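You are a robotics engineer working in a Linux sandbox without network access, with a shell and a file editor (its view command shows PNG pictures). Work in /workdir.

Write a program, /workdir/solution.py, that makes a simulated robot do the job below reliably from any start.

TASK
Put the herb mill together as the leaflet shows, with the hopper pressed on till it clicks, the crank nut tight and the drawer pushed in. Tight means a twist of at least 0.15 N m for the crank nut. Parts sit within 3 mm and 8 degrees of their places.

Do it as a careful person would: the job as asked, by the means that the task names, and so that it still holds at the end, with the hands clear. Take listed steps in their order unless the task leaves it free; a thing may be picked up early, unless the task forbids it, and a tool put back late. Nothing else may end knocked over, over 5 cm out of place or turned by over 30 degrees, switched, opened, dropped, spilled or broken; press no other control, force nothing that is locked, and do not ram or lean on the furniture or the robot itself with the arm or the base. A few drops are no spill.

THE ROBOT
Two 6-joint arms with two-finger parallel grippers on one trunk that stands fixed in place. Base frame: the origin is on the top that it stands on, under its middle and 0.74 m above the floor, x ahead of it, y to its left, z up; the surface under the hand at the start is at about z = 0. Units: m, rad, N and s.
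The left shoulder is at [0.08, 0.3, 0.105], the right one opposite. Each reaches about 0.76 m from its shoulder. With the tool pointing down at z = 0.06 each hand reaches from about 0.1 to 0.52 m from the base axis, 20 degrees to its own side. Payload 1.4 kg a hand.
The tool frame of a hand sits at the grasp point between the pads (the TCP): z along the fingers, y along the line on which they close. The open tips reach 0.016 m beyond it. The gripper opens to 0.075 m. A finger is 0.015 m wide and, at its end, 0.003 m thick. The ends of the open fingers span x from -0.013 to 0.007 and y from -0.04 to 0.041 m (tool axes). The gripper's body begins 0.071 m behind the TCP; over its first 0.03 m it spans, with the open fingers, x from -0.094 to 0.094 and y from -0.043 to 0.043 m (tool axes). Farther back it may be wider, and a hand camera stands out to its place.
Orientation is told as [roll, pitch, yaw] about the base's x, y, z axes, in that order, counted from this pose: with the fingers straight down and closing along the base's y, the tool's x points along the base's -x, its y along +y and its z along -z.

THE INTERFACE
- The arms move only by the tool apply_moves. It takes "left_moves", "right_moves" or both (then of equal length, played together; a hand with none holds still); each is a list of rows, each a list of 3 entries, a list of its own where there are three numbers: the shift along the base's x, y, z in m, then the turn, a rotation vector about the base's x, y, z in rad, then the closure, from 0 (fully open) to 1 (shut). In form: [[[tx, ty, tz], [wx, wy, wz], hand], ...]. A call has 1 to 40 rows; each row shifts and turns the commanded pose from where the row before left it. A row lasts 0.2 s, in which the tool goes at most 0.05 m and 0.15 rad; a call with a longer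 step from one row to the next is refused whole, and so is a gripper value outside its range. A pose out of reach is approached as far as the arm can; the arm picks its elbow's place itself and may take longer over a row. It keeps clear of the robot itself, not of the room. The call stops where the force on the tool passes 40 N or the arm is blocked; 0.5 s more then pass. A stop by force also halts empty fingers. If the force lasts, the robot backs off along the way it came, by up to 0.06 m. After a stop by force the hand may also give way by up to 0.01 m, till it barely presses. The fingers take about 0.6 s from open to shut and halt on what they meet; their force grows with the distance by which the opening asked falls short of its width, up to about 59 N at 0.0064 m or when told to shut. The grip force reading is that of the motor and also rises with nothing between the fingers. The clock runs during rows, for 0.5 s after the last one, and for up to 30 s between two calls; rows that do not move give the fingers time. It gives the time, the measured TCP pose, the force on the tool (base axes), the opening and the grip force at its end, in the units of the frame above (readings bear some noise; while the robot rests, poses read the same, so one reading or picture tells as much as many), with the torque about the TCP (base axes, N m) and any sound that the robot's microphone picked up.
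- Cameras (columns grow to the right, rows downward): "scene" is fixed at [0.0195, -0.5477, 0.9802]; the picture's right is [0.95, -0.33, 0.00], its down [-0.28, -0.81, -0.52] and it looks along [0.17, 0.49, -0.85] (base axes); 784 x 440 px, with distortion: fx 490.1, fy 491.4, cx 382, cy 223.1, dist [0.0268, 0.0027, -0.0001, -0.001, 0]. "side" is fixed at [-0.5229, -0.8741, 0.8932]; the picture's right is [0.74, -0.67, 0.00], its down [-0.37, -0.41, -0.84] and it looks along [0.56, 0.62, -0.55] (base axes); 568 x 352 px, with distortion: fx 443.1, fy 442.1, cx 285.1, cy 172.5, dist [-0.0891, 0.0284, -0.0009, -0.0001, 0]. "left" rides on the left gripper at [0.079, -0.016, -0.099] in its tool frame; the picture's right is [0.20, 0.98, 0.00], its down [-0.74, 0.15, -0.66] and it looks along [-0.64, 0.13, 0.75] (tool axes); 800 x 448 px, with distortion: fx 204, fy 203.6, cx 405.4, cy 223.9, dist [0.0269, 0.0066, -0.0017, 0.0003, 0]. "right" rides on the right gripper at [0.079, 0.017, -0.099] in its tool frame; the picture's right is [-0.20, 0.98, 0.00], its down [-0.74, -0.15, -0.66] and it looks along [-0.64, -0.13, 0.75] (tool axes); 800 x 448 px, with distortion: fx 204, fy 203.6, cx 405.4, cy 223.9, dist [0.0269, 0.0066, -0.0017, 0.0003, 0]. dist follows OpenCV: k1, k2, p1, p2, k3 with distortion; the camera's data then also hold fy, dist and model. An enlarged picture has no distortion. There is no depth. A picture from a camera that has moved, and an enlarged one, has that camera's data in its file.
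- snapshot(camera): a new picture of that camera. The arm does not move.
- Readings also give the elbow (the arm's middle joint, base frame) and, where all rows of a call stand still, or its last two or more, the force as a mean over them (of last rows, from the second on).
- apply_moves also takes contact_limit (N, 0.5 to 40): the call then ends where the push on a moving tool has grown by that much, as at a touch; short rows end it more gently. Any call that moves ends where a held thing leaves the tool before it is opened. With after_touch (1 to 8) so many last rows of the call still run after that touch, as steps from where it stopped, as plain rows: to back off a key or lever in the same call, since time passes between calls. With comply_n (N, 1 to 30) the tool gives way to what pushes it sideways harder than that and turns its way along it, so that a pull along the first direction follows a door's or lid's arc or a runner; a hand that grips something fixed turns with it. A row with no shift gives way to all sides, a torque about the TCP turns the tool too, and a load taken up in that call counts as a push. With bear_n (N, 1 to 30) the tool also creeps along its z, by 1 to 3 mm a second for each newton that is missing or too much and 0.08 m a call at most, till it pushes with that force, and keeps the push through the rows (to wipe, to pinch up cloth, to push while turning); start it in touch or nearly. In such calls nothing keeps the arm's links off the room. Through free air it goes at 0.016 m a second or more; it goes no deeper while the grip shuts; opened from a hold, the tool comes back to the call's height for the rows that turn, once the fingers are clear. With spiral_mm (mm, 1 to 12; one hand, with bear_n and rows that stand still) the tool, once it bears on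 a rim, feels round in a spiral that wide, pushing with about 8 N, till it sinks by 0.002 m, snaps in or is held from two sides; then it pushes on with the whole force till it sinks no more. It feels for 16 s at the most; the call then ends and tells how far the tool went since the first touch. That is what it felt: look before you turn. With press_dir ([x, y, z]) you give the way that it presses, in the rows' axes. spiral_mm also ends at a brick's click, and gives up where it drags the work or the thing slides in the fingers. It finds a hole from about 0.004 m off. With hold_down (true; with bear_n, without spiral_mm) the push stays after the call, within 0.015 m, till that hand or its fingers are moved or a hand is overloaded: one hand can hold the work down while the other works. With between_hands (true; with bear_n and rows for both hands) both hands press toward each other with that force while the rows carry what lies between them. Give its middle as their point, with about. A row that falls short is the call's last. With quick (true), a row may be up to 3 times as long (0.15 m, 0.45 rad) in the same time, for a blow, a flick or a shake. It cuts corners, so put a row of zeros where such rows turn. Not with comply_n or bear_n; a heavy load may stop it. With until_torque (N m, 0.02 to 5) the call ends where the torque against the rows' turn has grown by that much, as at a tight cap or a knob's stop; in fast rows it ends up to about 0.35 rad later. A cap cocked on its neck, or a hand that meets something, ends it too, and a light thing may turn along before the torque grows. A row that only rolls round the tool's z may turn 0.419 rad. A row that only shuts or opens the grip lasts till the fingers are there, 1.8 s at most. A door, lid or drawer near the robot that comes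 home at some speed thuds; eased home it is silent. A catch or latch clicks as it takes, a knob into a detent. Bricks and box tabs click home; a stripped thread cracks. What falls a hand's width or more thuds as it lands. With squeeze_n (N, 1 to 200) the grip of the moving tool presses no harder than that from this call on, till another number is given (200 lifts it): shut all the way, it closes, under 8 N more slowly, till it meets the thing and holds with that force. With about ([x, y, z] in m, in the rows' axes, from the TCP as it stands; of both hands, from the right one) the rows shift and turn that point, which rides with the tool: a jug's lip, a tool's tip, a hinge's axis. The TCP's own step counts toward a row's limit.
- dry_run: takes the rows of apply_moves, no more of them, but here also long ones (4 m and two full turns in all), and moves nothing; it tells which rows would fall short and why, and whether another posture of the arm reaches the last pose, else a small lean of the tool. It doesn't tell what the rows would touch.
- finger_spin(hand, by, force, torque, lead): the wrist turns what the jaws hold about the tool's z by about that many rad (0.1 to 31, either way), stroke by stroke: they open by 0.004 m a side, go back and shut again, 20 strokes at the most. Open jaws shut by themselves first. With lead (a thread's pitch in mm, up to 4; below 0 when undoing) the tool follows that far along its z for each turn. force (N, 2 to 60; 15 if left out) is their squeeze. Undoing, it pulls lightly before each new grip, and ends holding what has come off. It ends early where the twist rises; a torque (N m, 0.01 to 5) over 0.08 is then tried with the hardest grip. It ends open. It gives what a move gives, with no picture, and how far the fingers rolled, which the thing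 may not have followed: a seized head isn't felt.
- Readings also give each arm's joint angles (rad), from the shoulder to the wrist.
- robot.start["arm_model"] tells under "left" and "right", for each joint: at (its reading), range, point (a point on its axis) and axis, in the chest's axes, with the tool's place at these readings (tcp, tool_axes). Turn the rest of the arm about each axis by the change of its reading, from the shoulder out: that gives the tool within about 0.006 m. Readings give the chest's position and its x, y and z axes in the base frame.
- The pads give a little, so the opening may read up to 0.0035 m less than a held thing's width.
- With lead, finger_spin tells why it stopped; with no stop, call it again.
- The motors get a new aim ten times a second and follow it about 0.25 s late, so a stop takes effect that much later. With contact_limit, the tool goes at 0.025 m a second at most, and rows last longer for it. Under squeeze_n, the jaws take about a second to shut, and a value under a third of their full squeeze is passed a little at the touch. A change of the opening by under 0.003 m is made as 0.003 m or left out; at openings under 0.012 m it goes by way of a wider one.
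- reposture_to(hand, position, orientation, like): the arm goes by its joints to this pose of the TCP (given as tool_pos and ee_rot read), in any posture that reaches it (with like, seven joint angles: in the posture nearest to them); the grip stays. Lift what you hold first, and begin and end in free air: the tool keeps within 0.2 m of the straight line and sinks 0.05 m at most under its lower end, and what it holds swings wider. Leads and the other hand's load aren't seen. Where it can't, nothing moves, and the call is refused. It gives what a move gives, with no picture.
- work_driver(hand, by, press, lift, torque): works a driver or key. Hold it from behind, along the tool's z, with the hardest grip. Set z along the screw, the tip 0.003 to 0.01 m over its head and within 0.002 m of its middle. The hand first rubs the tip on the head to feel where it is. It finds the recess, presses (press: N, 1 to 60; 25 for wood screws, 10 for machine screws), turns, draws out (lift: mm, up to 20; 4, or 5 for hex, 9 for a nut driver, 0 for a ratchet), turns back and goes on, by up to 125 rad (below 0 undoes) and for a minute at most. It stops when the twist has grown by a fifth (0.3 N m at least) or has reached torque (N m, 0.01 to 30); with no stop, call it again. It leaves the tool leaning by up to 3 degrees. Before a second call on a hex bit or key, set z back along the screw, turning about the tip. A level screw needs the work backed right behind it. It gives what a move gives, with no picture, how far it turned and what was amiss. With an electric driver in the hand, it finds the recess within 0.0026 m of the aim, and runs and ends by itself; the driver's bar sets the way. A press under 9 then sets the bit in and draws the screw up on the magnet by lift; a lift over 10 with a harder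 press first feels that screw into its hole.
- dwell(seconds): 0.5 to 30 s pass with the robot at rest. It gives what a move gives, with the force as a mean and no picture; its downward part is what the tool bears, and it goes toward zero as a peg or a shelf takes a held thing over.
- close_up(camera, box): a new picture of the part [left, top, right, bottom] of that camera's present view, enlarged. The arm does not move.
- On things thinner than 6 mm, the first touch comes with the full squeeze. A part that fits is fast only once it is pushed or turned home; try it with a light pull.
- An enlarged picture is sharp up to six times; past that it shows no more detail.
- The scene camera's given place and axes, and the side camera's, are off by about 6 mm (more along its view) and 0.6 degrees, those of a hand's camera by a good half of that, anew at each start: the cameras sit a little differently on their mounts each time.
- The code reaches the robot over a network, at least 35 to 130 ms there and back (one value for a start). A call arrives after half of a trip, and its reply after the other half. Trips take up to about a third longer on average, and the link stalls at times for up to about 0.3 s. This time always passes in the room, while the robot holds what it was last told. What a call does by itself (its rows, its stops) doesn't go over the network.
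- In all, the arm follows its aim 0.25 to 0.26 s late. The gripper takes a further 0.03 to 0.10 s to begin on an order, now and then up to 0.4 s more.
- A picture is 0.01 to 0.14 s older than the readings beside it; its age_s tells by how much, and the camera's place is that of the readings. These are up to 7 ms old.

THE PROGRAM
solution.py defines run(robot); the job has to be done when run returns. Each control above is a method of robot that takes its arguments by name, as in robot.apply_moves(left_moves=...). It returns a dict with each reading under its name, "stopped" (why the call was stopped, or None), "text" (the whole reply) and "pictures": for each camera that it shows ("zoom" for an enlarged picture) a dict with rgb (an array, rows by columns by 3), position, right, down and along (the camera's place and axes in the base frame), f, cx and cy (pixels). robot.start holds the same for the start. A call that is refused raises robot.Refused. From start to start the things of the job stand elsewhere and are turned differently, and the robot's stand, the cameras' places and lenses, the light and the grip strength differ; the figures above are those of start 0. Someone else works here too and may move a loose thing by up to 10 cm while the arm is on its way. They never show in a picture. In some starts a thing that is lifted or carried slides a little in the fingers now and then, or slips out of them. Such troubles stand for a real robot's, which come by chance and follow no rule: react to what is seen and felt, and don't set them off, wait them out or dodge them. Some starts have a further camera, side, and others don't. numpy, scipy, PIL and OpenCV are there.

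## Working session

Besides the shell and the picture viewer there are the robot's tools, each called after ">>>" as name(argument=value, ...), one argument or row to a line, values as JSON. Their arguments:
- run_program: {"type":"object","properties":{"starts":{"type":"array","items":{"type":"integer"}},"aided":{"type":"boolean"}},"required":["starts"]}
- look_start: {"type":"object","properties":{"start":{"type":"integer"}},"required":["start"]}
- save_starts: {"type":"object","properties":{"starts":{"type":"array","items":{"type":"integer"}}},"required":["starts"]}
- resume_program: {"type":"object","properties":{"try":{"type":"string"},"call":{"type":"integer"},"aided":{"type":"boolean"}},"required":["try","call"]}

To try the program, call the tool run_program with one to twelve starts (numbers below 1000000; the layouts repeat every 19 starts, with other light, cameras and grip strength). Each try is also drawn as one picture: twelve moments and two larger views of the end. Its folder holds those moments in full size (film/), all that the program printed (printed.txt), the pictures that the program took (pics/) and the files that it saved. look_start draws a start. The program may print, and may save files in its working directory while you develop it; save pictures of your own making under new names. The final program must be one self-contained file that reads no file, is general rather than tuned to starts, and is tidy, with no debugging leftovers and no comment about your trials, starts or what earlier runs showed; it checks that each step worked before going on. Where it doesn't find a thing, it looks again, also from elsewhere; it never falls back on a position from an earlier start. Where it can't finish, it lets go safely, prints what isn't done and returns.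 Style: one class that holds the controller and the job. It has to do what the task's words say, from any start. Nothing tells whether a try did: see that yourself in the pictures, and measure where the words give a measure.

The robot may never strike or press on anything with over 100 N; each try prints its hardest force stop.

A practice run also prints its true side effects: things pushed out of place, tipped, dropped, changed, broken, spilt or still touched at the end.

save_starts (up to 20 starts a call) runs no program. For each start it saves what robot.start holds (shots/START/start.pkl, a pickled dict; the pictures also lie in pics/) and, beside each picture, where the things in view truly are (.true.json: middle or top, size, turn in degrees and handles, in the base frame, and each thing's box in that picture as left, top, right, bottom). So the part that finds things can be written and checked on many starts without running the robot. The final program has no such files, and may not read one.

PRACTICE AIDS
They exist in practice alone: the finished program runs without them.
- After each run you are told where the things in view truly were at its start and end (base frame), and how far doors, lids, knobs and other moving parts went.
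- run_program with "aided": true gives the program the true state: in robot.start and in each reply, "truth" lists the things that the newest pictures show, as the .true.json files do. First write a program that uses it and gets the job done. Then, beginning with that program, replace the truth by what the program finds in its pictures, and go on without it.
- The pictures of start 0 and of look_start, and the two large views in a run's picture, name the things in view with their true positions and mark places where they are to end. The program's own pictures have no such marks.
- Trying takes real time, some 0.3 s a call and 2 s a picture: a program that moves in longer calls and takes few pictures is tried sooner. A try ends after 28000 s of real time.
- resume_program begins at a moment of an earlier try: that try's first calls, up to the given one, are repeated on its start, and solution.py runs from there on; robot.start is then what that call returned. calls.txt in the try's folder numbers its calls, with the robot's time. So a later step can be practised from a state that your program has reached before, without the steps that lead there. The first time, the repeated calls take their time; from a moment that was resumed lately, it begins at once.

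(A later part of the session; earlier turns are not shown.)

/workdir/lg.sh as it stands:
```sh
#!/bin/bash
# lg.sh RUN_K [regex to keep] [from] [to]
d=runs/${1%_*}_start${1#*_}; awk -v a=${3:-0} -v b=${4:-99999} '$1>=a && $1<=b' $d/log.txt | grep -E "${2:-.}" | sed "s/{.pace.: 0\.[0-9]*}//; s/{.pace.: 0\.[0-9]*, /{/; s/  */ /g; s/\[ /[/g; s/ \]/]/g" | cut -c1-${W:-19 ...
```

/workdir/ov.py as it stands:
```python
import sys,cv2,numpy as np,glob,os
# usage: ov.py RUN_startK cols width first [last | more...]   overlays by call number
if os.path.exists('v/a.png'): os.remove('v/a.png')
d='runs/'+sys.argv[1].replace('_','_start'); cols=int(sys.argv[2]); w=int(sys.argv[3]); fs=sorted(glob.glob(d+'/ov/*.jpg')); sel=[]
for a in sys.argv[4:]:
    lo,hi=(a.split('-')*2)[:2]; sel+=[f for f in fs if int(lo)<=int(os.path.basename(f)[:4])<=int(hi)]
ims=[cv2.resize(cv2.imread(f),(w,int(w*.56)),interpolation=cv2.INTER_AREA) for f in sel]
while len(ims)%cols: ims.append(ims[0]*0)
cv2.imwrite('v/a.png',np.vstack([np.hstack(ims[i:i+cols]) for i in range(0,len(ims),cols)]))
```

```bash
cd /workdir && cat src/b_shapes* | sed -n 95,215p; W=200 ./lg.sh 043_40 'END fit ring'; W=200 ./lg.sh 043_41 'match.*ring' 74 90;  python3 ov.py 043_41 3 520 77 80 83 84 113 114
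```

```text
        along = np.clip((r * dr + z * dz) / (dr ** 2 + dz ** 2), 0, 1)
        nearest = np.minimum(nearest, np.sqrt(((r - along * dr) ** 2 + (z - along * dz) ** 2).min(0)))
    return nearest


def surface_points(shape, count):
    """Points spread over the shape by area, and their paints."""
    faces = shape.faces
    area = np.cumsum(norm(np.cross(faces[:, 1] - faces[:, 0], faces[:, 2] - faces[:, 0]), axis=1))
    chosen = np.searchsorted(area, (np.arange(count) + .5) / count * area[-1])
    weights = np.random.default_rng(0).dirichlet([1, 1, 1], count)
    return (faces[chosen] * weights[..., None]).sum(1), shape.paints[chosen]


def outposts(shape, count):
    """A few points that span the shape, each as far as can be from those before."""
    points = np.vstack([shape.faces.reshape(-1, 3), surface_points(shape, 300)[0]])
    away, chosen = norm(points - points.mean(0), axis=1), []
    for _ in range(count):
        chosen.append(points[away.argmax()])
        away = np.minimum(away if len(chosen) > 1 else np.inf, norm(points - chosen[-1], axis=1))
    return np.array(chosen)


# A finger in sections: z, x of its sloping edge, and y of its inner and outer face beyond half the gap.
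FINGER = np.array([[.013, -.006, 0, .0023], [-.015, -.032, 0, .0075], [-.033, -.05, .001, .015],
                   [-.051, -.07, .003, .023], [-.061, -.094, .004, .028], [-.073, -.094, .004, .028]])
FINGER_TIP, FINGER_BACK = FINGER[0, 0], .007
PALM = block([-.097, -.049, -.097], [.008, .049, -.073], ANY)


def finger_shapes(gap):
    fingers = []
    for side in (1, -1):
        loops = np.array([[(x, side * (gap / 2 + y), z) for x, y in
                           ((FINGER_BACK, outer), (FINGER_BACK, inner), (edge, inner), (edge, outer))]
                          for z, edge, inner, outer in FINGER])
        chains = [loops[:4, 0], loops[:3, 2], loops[:3, 3], loops[0, :3]]
        fingers.append(joined(loft(loops, GREY), *[wire(chain, .0015) for chain in chains]))
    return fingers


def hand_balls(gap):
    """Balls (x, y, z, radius) in the tool frame that fill the hand."""
    balls = []
    for z in (.012, .008, .002, -.005, -.013, -.023, -.035, -.049, -.063):
        edge, inner, outer = (np.interp(-z, -FINGER[:, 0], FINGER[:, i]) for i in (1, 2, 3))
        radius = (outer - inner) / 2
        balls += [(x, side * (gap / 2 + inner + radius), z, radius) for side in (1, -1)
                  for x in np.linspace(edge + radius, FINGER_BACK - radius, 3 if z > -.015 else 4)]
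    balls += [(x, y, -.085, .018) for x in (-.083, -.058, -.031, -.006) for y in (-.035, 0, .035)]
    balls += [(-.044, 0, -.11, .036), (-.044, 0, -.14, .036), (-.044, 0, -.175, .048)]
    balls += [(.085, 0, -.106, .033), (.05, 0, -.113, .018), (.015, 0, -.119, .016)]
    return np.array(balls)


def ball_faces(centres, radii):
    """Rough skins for balls."""
    corners = np.stack(every(*[(-1.25, 1.25)] * 3), -1)[:, :, None] * np.eye(3)
    return (centres[:, None, None] + radii[:, None, None, None] * corners).reshape(-1, 3, 3)


# Balls that fill the links: the joint whose frame they are in, then x, y, z and radius.
LINK_BALLS = ([(1, 0, 0, z, .045) for z in (.15, .21, .264)]
              + [(2, -.05, 0, z, .045) for z in (.02, .09, .16)] + [(3, 0, 0, 0, .05)])


def plate_shape(step):
    return block([-.075, -.088, 0], [.075, .062, .012], GREY, step)


def base_shape():
    side, front, top, plate, door, roof, hole, step = .05, -.05, .058, .012, .036, .046, .018, .002
    collar = [(.031, top), (.031, .0688), (.0303, .0695), (.0255, .0695), (.0243, .0683), (.0243, top)]
    slot = .171
    outline = [[(-side, front, top), (side, front, top), (side, side, top), (-side, side, top), (-side, front, top),
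                (-side, front, plate), (-door, front, plate), (-door, front, roof), (door, front, roof),
                (door, front, plate), (side, front, plate), (side, front, top)],
               [(side, front, plate), (side, side, plate), (side, side, top)],
               [(side, side, plate), (-side, side, plate), (-side, side, top)],
               [(-side, side, plate), (-side, front, plate)]]
    return joined(plate_shape(2 * step),
                  block([-side, front, roof], [side, -.025, top], WOOD), block([-side, .025, roof], [side, side, top], WOOD),
                  block([-side, front, roof], [-.025, side, top], WOOD), block([.025, front, roof], [side, side, top], WOOD),
                  block([-side, front, plate], [-door, side, roof], WOOD), block([door, front, plate], [side, side, roof], WOOD),
                  block([-door, .04, plate], [door, side, roof], WOOD),
                  lathe(collar, GREY, step / 2, (1, 4), (slot, PI - slot)),
                  lathe(collar, GREY, step / 2, (1, 4), (PI + slot, 2 * PI - slot)),
                  lathe([(.037, top), (hole, top), (hole, roof)], WOOD, step / 2, (0,)),
                  lathe([(.008, roof), (.008, .054), (.0045, .054), (.0045, roof)], GREY, step / 2, (0, 3)),
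                  *[wire(chain, step) for chain in outline])


def lugs_shape():
    lug = joined(block([.0235, -.0037, 0], [.03, .0037, .0096], ANY, .001), block([.0235, -.0037, .0096], [.03, .0037, .00961], GREY))
    return joined(lug, placed(turn(Z, PI), lug))


def ring_shape():
    wall = [(.0163, 0), (.0235, 0), (.0235, .024), (.0189, .024), (.0163, 0)]
    return joined(lathe(wall, [GREY, ANY, GREY, ANY], .001, (4,)), lugs_shape())


def shank_shape(step=None):
    return block([-.0034, -.0034, .0875], [.0034, .0034, .0987], ANY, step)


def spindle_shape(shank_step=None):
    shaft = [(0, 0), (.004, 0), (.004, .012), (.015, .012), (.0077, .033), (.0058, .033), (.0058, .0875), (0, .0875)]
    thread = [(.003, .0987), (.003, .111), (.002, .113), (0, .113)]
    return joined(lathe(shaft, [ANY, ANY, ANY, ANY, GREY, ANY, GREY], .001), shank_shape(shank_step),
                  lathe(thread, GREY, .0007, (0, 1)))


HUB_HEIGHT = .038


def hopper_shape():
    wall = [(.0315, 0), (.0335, 0), (.0335, .026), (.045, .0512), (.045, .06), (.0416, .06), (.0416, .0512),
            (.0285, .022), (.0315, .015), (.0315, 0)]
    hub = [(.0132, HUB_HEIGHT), (.0132, .0467), (.009, .0467), (.009, HUB_HEIGHT)]
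 123 195.6 END fit ring h -0.3 [-6.6 1.2 -0.2] tilt 1/0 yaw -144/-143.0 [0.339, 0.096, 0.07]
 77 159.0 match left ring score 0.67 sur 0 n 333 d [0.3 0.2 -1. 1.9 3.1 12.9] sd [1.2 4.5 4.1 85.2 34.7 34.2] px/mm 6.0
 80 173.2 match left ring score 0.64 sur 1 n 335 d [0.8 2.1 -3.3 38.3 -7.8 2.2] sd [2.2 3.8 4.1 70.1 42.8 17.8] px/mm 6.1
 83 176.2 match left ring score 0.65 sur 0 n 334 d [-0. -0. -0.1 1.1 1. 2.] sd [0.2 0.4 0.8 7.1 6.7 9.8] px/mm 6.4
 84 176.2 match right ring score 0.64 sur 2 n 301 d [0.8 0.8 -1.2 -6.7 -7.2 2.1] sd [0.6 0.8 1. 7. 6.6 8.6] px/mm 5.2
 86 178.3 match left ring score 0.65 sur 0 n 336 d [0. 0.2 0.3 2.1 0. -0.7] sd [0.2 0.4 0.5 6.7 5.2 6.4] px/mm 7.0
 87 178.3 match right ring score 0.72 sur 3 n 283 d [0.8 0.2 -0.8 -7.7 -1.8 -1.1] sd [0.5 0.7 0.7 5.7 4.8 6.2] px/mm 5.4
 89 180.0 match left ring score 0.68 sur 1 n 336 d [0.1 0.4 0.6 5.3 -4. -2.1] sd [0.5 0.8 0.9 14.5 9.2 5.9] px/mm 7.3
 90 180.0 match right ring score 0.69 sur 2 n 302 d [0.7 0.3 -0.4 -6. -0.2 -4.5] sd [0.4 0.6 0.7 6.5 5.1 5.7] px/mm 5.3
```

View /workdir/v/a.png

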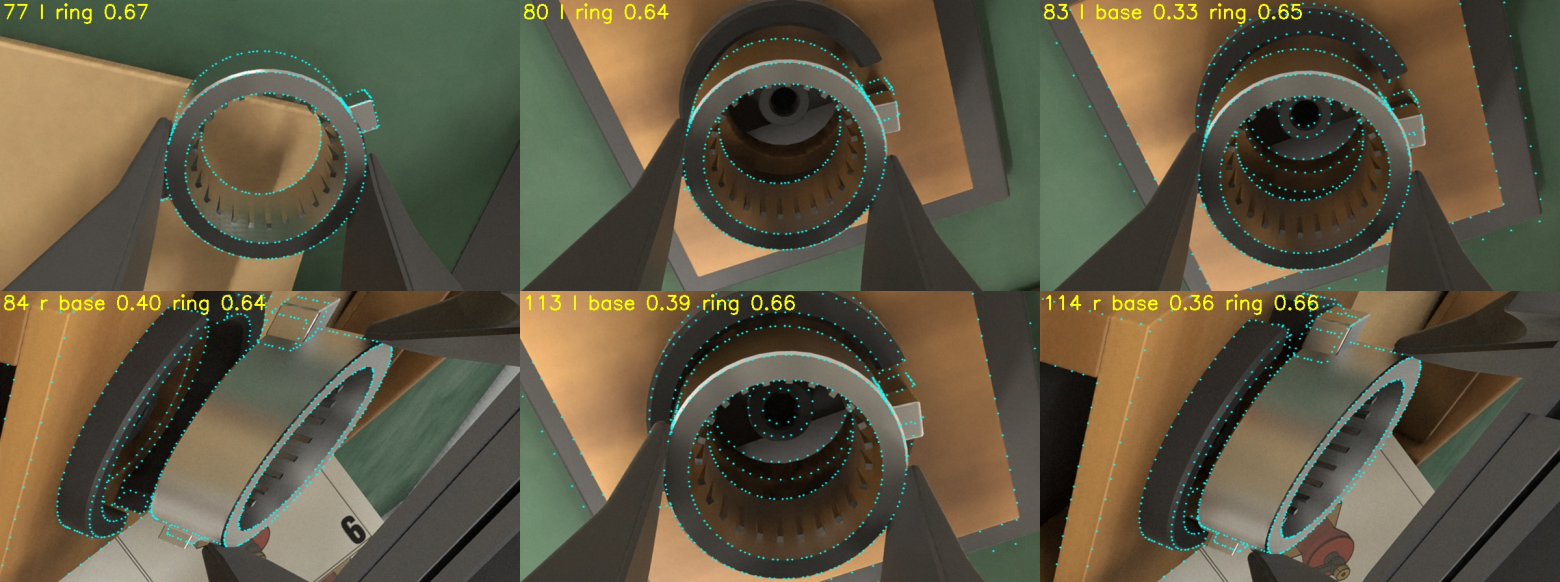

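```bash
cd /workdir && W=170 ./lg.sh 043_40 'match|drive|NOFACE' 137 156;  python3 ov.py 043_40 3 520 140 141 146 147 155 156
```

```text
 137 216.2 match left spindle score 0.53 sur 0 n 291 d [-0.6 0.2 0.5 2.4 6.8 0.3] sd [4.8 3.8 4.1 51.5 64.1 37.8] px/mm 3.2
 138 222.3 drive right by [-93. 290.3 -108.8] to [168. -6.9 154.3] err [-0.1 -0.7 -1.4 -6.6 -3.4 3.3] dq [2.4 1.8 1.8 2. 5.4 -3.1] F [0.7 -1.3 1.9] Mz -0.05 
 139 222.3 match right base score 0.42 sur 3 n 219 d [-1.1 4. -0.4 1.7 5.4 -1.6] sd [3.1 3.5 3.8 9.3 7.5 6.7] px/mm 2.7
 140 222.3 match left base score 0.31 sur 3 n 176 d [0.9 -0.1 -1.3 5.9 1.3 -4.1] sd [2.3 2.2 1.8 5.8 6.7 6.4] px/mm 2.3
 140 222.3 match left ring score 0.75 sur 1 n 203 d [-0.6 0.3 0.6 2.8 4.7 0.4] sd [0.5 0.5 0.8 6.8 6.9 8.4] px/mm 2.5
 140 222.3 match left spindle score 0.55 sur 0 n 293 d [-0.1 0.1 0.2 -1.4 -2.8 -0.] sd [0.5 0.4 0.6 6.3 8.7 37.7] px/mm 3.4
 141 222.3 match right base score 0.48 sur 1 n 119 d [0.1 -0.3 -0.1 -4. 0.9 -1.5] sd [0.4 0.7 0.6 2.7 3. 3.] px/mm 2.2
 141 222.3 match right ring score 0.78 sur 1 n 186 d [-0.2 -0.3 0.4 9.9 2.5 0.8] sd [0.4 0.7 0.5 5.8 6.1 7.7] px/mm 2.4
 141 222.3 match right spindle score 0.21 sur 7 n 206 d [1.1 0.9 -2.3 11.3 16.6 -0.3] sd [0.6 0.7 0.9 5.5 7. 38.] px/mm 2.9
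 142 224.3 drive left by [1.3 -0.1 -17.3] to [333.1 98.3 149.9] err [-0.4 -0. -0.2 2.7 5.9 -1.4] dq [-0.1 4.8 -5.4 7. 1.6 1.1] F [4.4 -3.6 1.4] Mz 0.05 {'free': True}
 143 224.3 match left base score 0.39 sur 0 n 176 d [0.7 0.4 -0.1 0.6 -0.9 1.4] sd [1.4 1.3 1.2 4.1 4.5 4.8] px/mm 2.6
 143 224.3 match left ring score 0.74 sur 1 n 202 d [-0.7 0.3 1. 1.1 -0.9 1.8] sd [0.4 0.4 0.6 5.2 5.3 7.9] px/mm 2.9
 143 224.3 match left spindle score 0.57 sur 0 n 293 d [-0.1 0.1 0.1 -1.1 -1.5 -0.1] sd [0.5 0.4 0.5 5.8 7.6 37.7] px/mm 3.6
 144 224.3 match right base score 0.41 sur 2 n 174 d [0. -0.5 0.2 -10.6 1.3 1.2] sd [0.6 0.8 0.7 2.7 2.9 3.] px/mm 2.5
 144 224.3 match right ring score 0.70 sur 1 n 234 d [-0.3 -0.4 0.1 6. 2.5 -0.3] sd [0.3 0.7 0.4 4.7 5. 7.3] px/mm 2.7
 144 224.3 match right spindle score 0.16 sur 8 n 213 d [1.2 -0.4 -1.9 8.8 6.2 -1.1] sd [0.6 0.7 0.7 5.1 6.3 37.9] px/mm 3.2
 145 225.7 drive left by [0.7 1.1 -9.] to [333.2 98.3 140.8] err [-1.5 0.1 -0.7 0.6 3.8 -2.9] dq [-1.4 -1.8 4.5 0.6 2.1 1.1] F [4.3 -3.4 0.6] Mz 0.06 {'free': False}
 146 225.7 match left base score 0.39 sur 1 n 149 d [-0.4 0.1 0.5 -2.8 1.4 1.5] sd [1. 0.9 0.9 3.3 3.5 3.9] px/mm 2.8
 146 225.7 match left ring score 0.73 sur 3 n 251 d [-0.1 -0.1 0.7 -0.5 -4.4 10.1] sd [0.4 0.3 0.5 4.3 4.4 7.2] px/mm 3.1
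 146 225.7 match left spindle score 0.54 sur 1 n 293 d [0.1 -0.1 0.4 -4.9 -8.1 1.7] sd [1. 0.8 0.9 11.1 13.7 37.8] px/mm 3.7
 147 225.7 match right base score 0.39 sur 1 n 168 d [-0. 0.1 -0.3 -4.4 1.7 -1.5] sd [0.6 0.8 0.7 2.6 2.8 2.9] px/mm 2.7
 147 225.7 match right ring score 0.64 sur 1 n 233 d [-0.4 -0.8 0.5 4.4 0.9 -3.4] sd [0.3 0.6 0.4 4. 4.2 6.5] px/mm 2.9
 147 225.7 match right spindle score 0.13 sur 3 n 200 d [0.1 -1.6 -0.5 -0.9 -2.2 -0.7] sd [0.6 0.7 0.7 5.5 6.7 37.8] px/mm 3.3
 148 227.4 drive left by [1.3 0.9 -2.5] to [333.4 98.1 137.6] err [-0.8 -0.4 1.6 -5.5 -6.8 -2.7] dq [-2.1 -9.7 5.7 -4.8 0.5 0.4] F [-1.9 0.9 4.3] Mz 0.03 {'free': False}
 149 227.4 match left base score 0.35 sur 2 n 150 d [-0.6 0.3 -0.5 -0.7 2.9 0.3] sd [0.6 0.5 0.7 2.6 2.7 3.1] px/mm 2.8
 149 227.4 match left ring score 0.74 sur 1 n 250 d [-0.1 -0.1 0.4 -3.7 -5.4 6.4] sd [0.3 0.3 0.5 3.7 3.8 5.5] px/mm 3.1
 149 227.4 match left spindle score 0.53 sur 0 n 294 d [-0.1 0.1 0.3 -1.3 -3.7 1.4] sd [1. 0.8 0.9 11.4 13.9 37.7] px/mm 3.6
 150 227.4 match right base score 0.41 sur 1 n 163 d [-0. -0.1 -0.1 -5.9 0.9 -0.7] sd [0.6 0.8 0.7 2.5 2.6 2.8] px/mm 2.7
 150 227.4 match right ring score 0.64 sur 3 n 222 d [-1.2 -2.7 1.4 0.2 3.1 -4.5] sd [0.3 0.6 0.4 3.6 3.7 5.2] px/mm 2.9
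 150 227.4 match right spindle score 0.28 sur 19 n 199 d [2.7 -0.2 -2.8 1.5 -1.1 -5.7] sd [0.6 0.6 0.7 5.4 6.5 37.7] px/mm 3.3
 151 229.0 drive left by [0.6 0.9 -11.5] to [333.5 98. 128.5] err [-0.7 -0.4 10.6 -8.9 -13.3 -1.8] dq [-2.4 -14.5 -23.7 22.2 -0.8 -0.6] F [-1.4 -0.9 11.7] Mz 0.02 {'free'
 152 229.0 match left base score 0.36 sur 1 n 166 d [-0.1 0. -0.5 -1.1 0.7 0.2] sd [0.5 0.4 0.5 2.3 2.4 2.8] px/mm 2.7
 152 229.0 match left ring score 0.74 sur 1 n 249 d [0.2 -0.1 0.1 -0.7 -5.9 4.8] sd [0.3 0.2 0.4 3.3 3.4 4.7] px/mm 3.0
 152 229.0 match left spindle score 0.57 sur 0 n 294 d [-0.1 0. 0.2 -0.7 -2.5 1.5] sd [1. 0.8 0.9 11.4 13.9 37.7] px/mm 3.5
 153 229.0 match right base score 0.41 sur 3 n 169 d [0.1 0.1 -0.3 -9. 0.4 0.8] sd [0.6 0.8 0.7 2.5 2.5 2.7] px/mm 2.6
 153 229.0 match right ring score 0.65 sur 3 n 214 d [-1. -2.4 1.1 0.8 3.5 -2.9] sd [0.3 0.5 0.4 3.2 3.4 4.4] px/mm 2.8
 153 229.0 match right spindle score 0.28 sur 22 n 197 d [2.8 0.3 -3.3 3. 3.5 -6.4] sd [0.6 0.6 0.6 5.4 6.4 37.7] px/mm 3.1
 154 235.4 drive left by [0.5 0.9 -12.1] to [333.6 98. 127.4] err [2.2 -2.4 11.3 -26.5 -25.3 1.7] dq [1.8 -19.7 -18.6 2.3 6.2 -1.8] F [-2. 0.1 10.4] Mz 0.06 {'free': Fals
 155 235.4 match left base score 0.35 sur 1 n 170 d [-0.3 0.2 -0.5 -1.3 1.7 -0.3] sd [0.7 0.6 0.6 2.5 2.7 2.9] px/mm 2.7
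 155 235.4 match left ring score 0.73 sur 2 n 248 d [0.5 -0.2 0. -0. -3.7 3.1] sd [0.3 0.3 0.4 3.1 3.2 4.2] px/mm 3.0
 155 235.4 match left spindle score 0.57 sur 0 n 294 d [-0.1 0. 0. 0.8 0.8 0.3] sd [1. 0.8 0.9 11.4 13.9 37.6] px/mm 3.4
 156 235.4 match right base score 0.41 sur 3 n 174 d [0.2 0.3 -0.2 -7.6 0.2 1.7] sd [0.5 0.7 0.6 2.3 2.3 2.5] px/mm 2.6
 156 235.4 match right ring score 0.69 sur 4 n 209 d [-0.7 -2.4 1.2 2.5 -0.8 -4.4] sd [0.3 0.5 0.3 3. 3.1 3.9] px/mm 2.8
 156 235.4 match right spindle score 0.25 sur 17 n 194 d [2.1 -0.8 -2.3 3.4 1.4 -5.2] sd [0.6 0.6 0.6 5.5 6.6 37.7] px/mm 3.2
```

View /workdir/v/a.png

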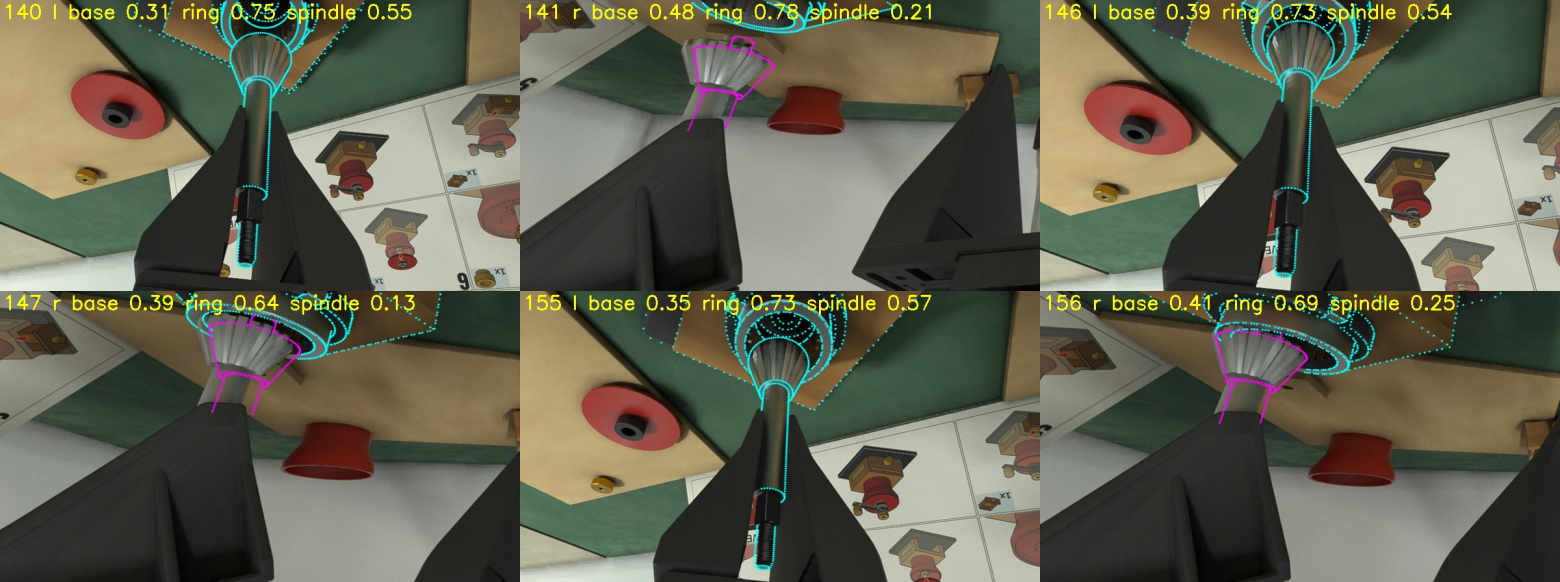

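```bash
cd /workdir && W=170 ./lg.sh 043_40 'match|NOFACE' 195 220;  python3 ov.py 043_40 4 400 200 213-220
```

```text
 195 269.5 match left spindle score 0.50 sur 0 n 297 d [1.2 0.1 -0.3 5.6 -34.9 3.3] sd [6. 1. 4. 16.5 80.3 42.1] px/mm 3.2
 200 275.5 match left spindle score 0.50 sur 11 n 294 d [25.1 7.1 -3.4 121.6 -164.3 32.6] sd [9.8 9.5 3.4 80.1 80.4 100.3] px/mm 2.7
 208 292.4 match right base score 0.47 sur 0 n 266 d [-0.8 1.3 0.4 1.2 -0.4 4.4] sd [3.7 2.9 2.8 5.8 8.1 21.1] px/mm 2.0
 210 297.3 match left base score 0.34 sur 1 n 239 d [-0.2 -2. 0.8 -1.3 -1.7 -5.3] sd [2.9 2.3 2.2 5. 7.6 8.9] px/mm 2.4
 213 304.8 match left spindle score 0.25 sur 0 n 351 d [0.3 0.7 0.6 -0.4 -0.7 3.] sd [2.9 2.1 2.3 16.4 17. 81.] px/mm 4.0
 215 306.3 match left spindle score 0.26 sur 0 n 350 d [0.5 0.1 0.1 -2.1 -0. 3.4] sd [1.4 1. 1.2 14.4 12.8 79.9] px/mm 4.0
 217 307.6 match left spindle score 0.25 sur 1 n 347 d [-0.3 -0.2 -0. 3.3 -2.9 -4.4] sd [1.1 0.8 0.9 13.8 12. 79.5] px/mm 3.9
```

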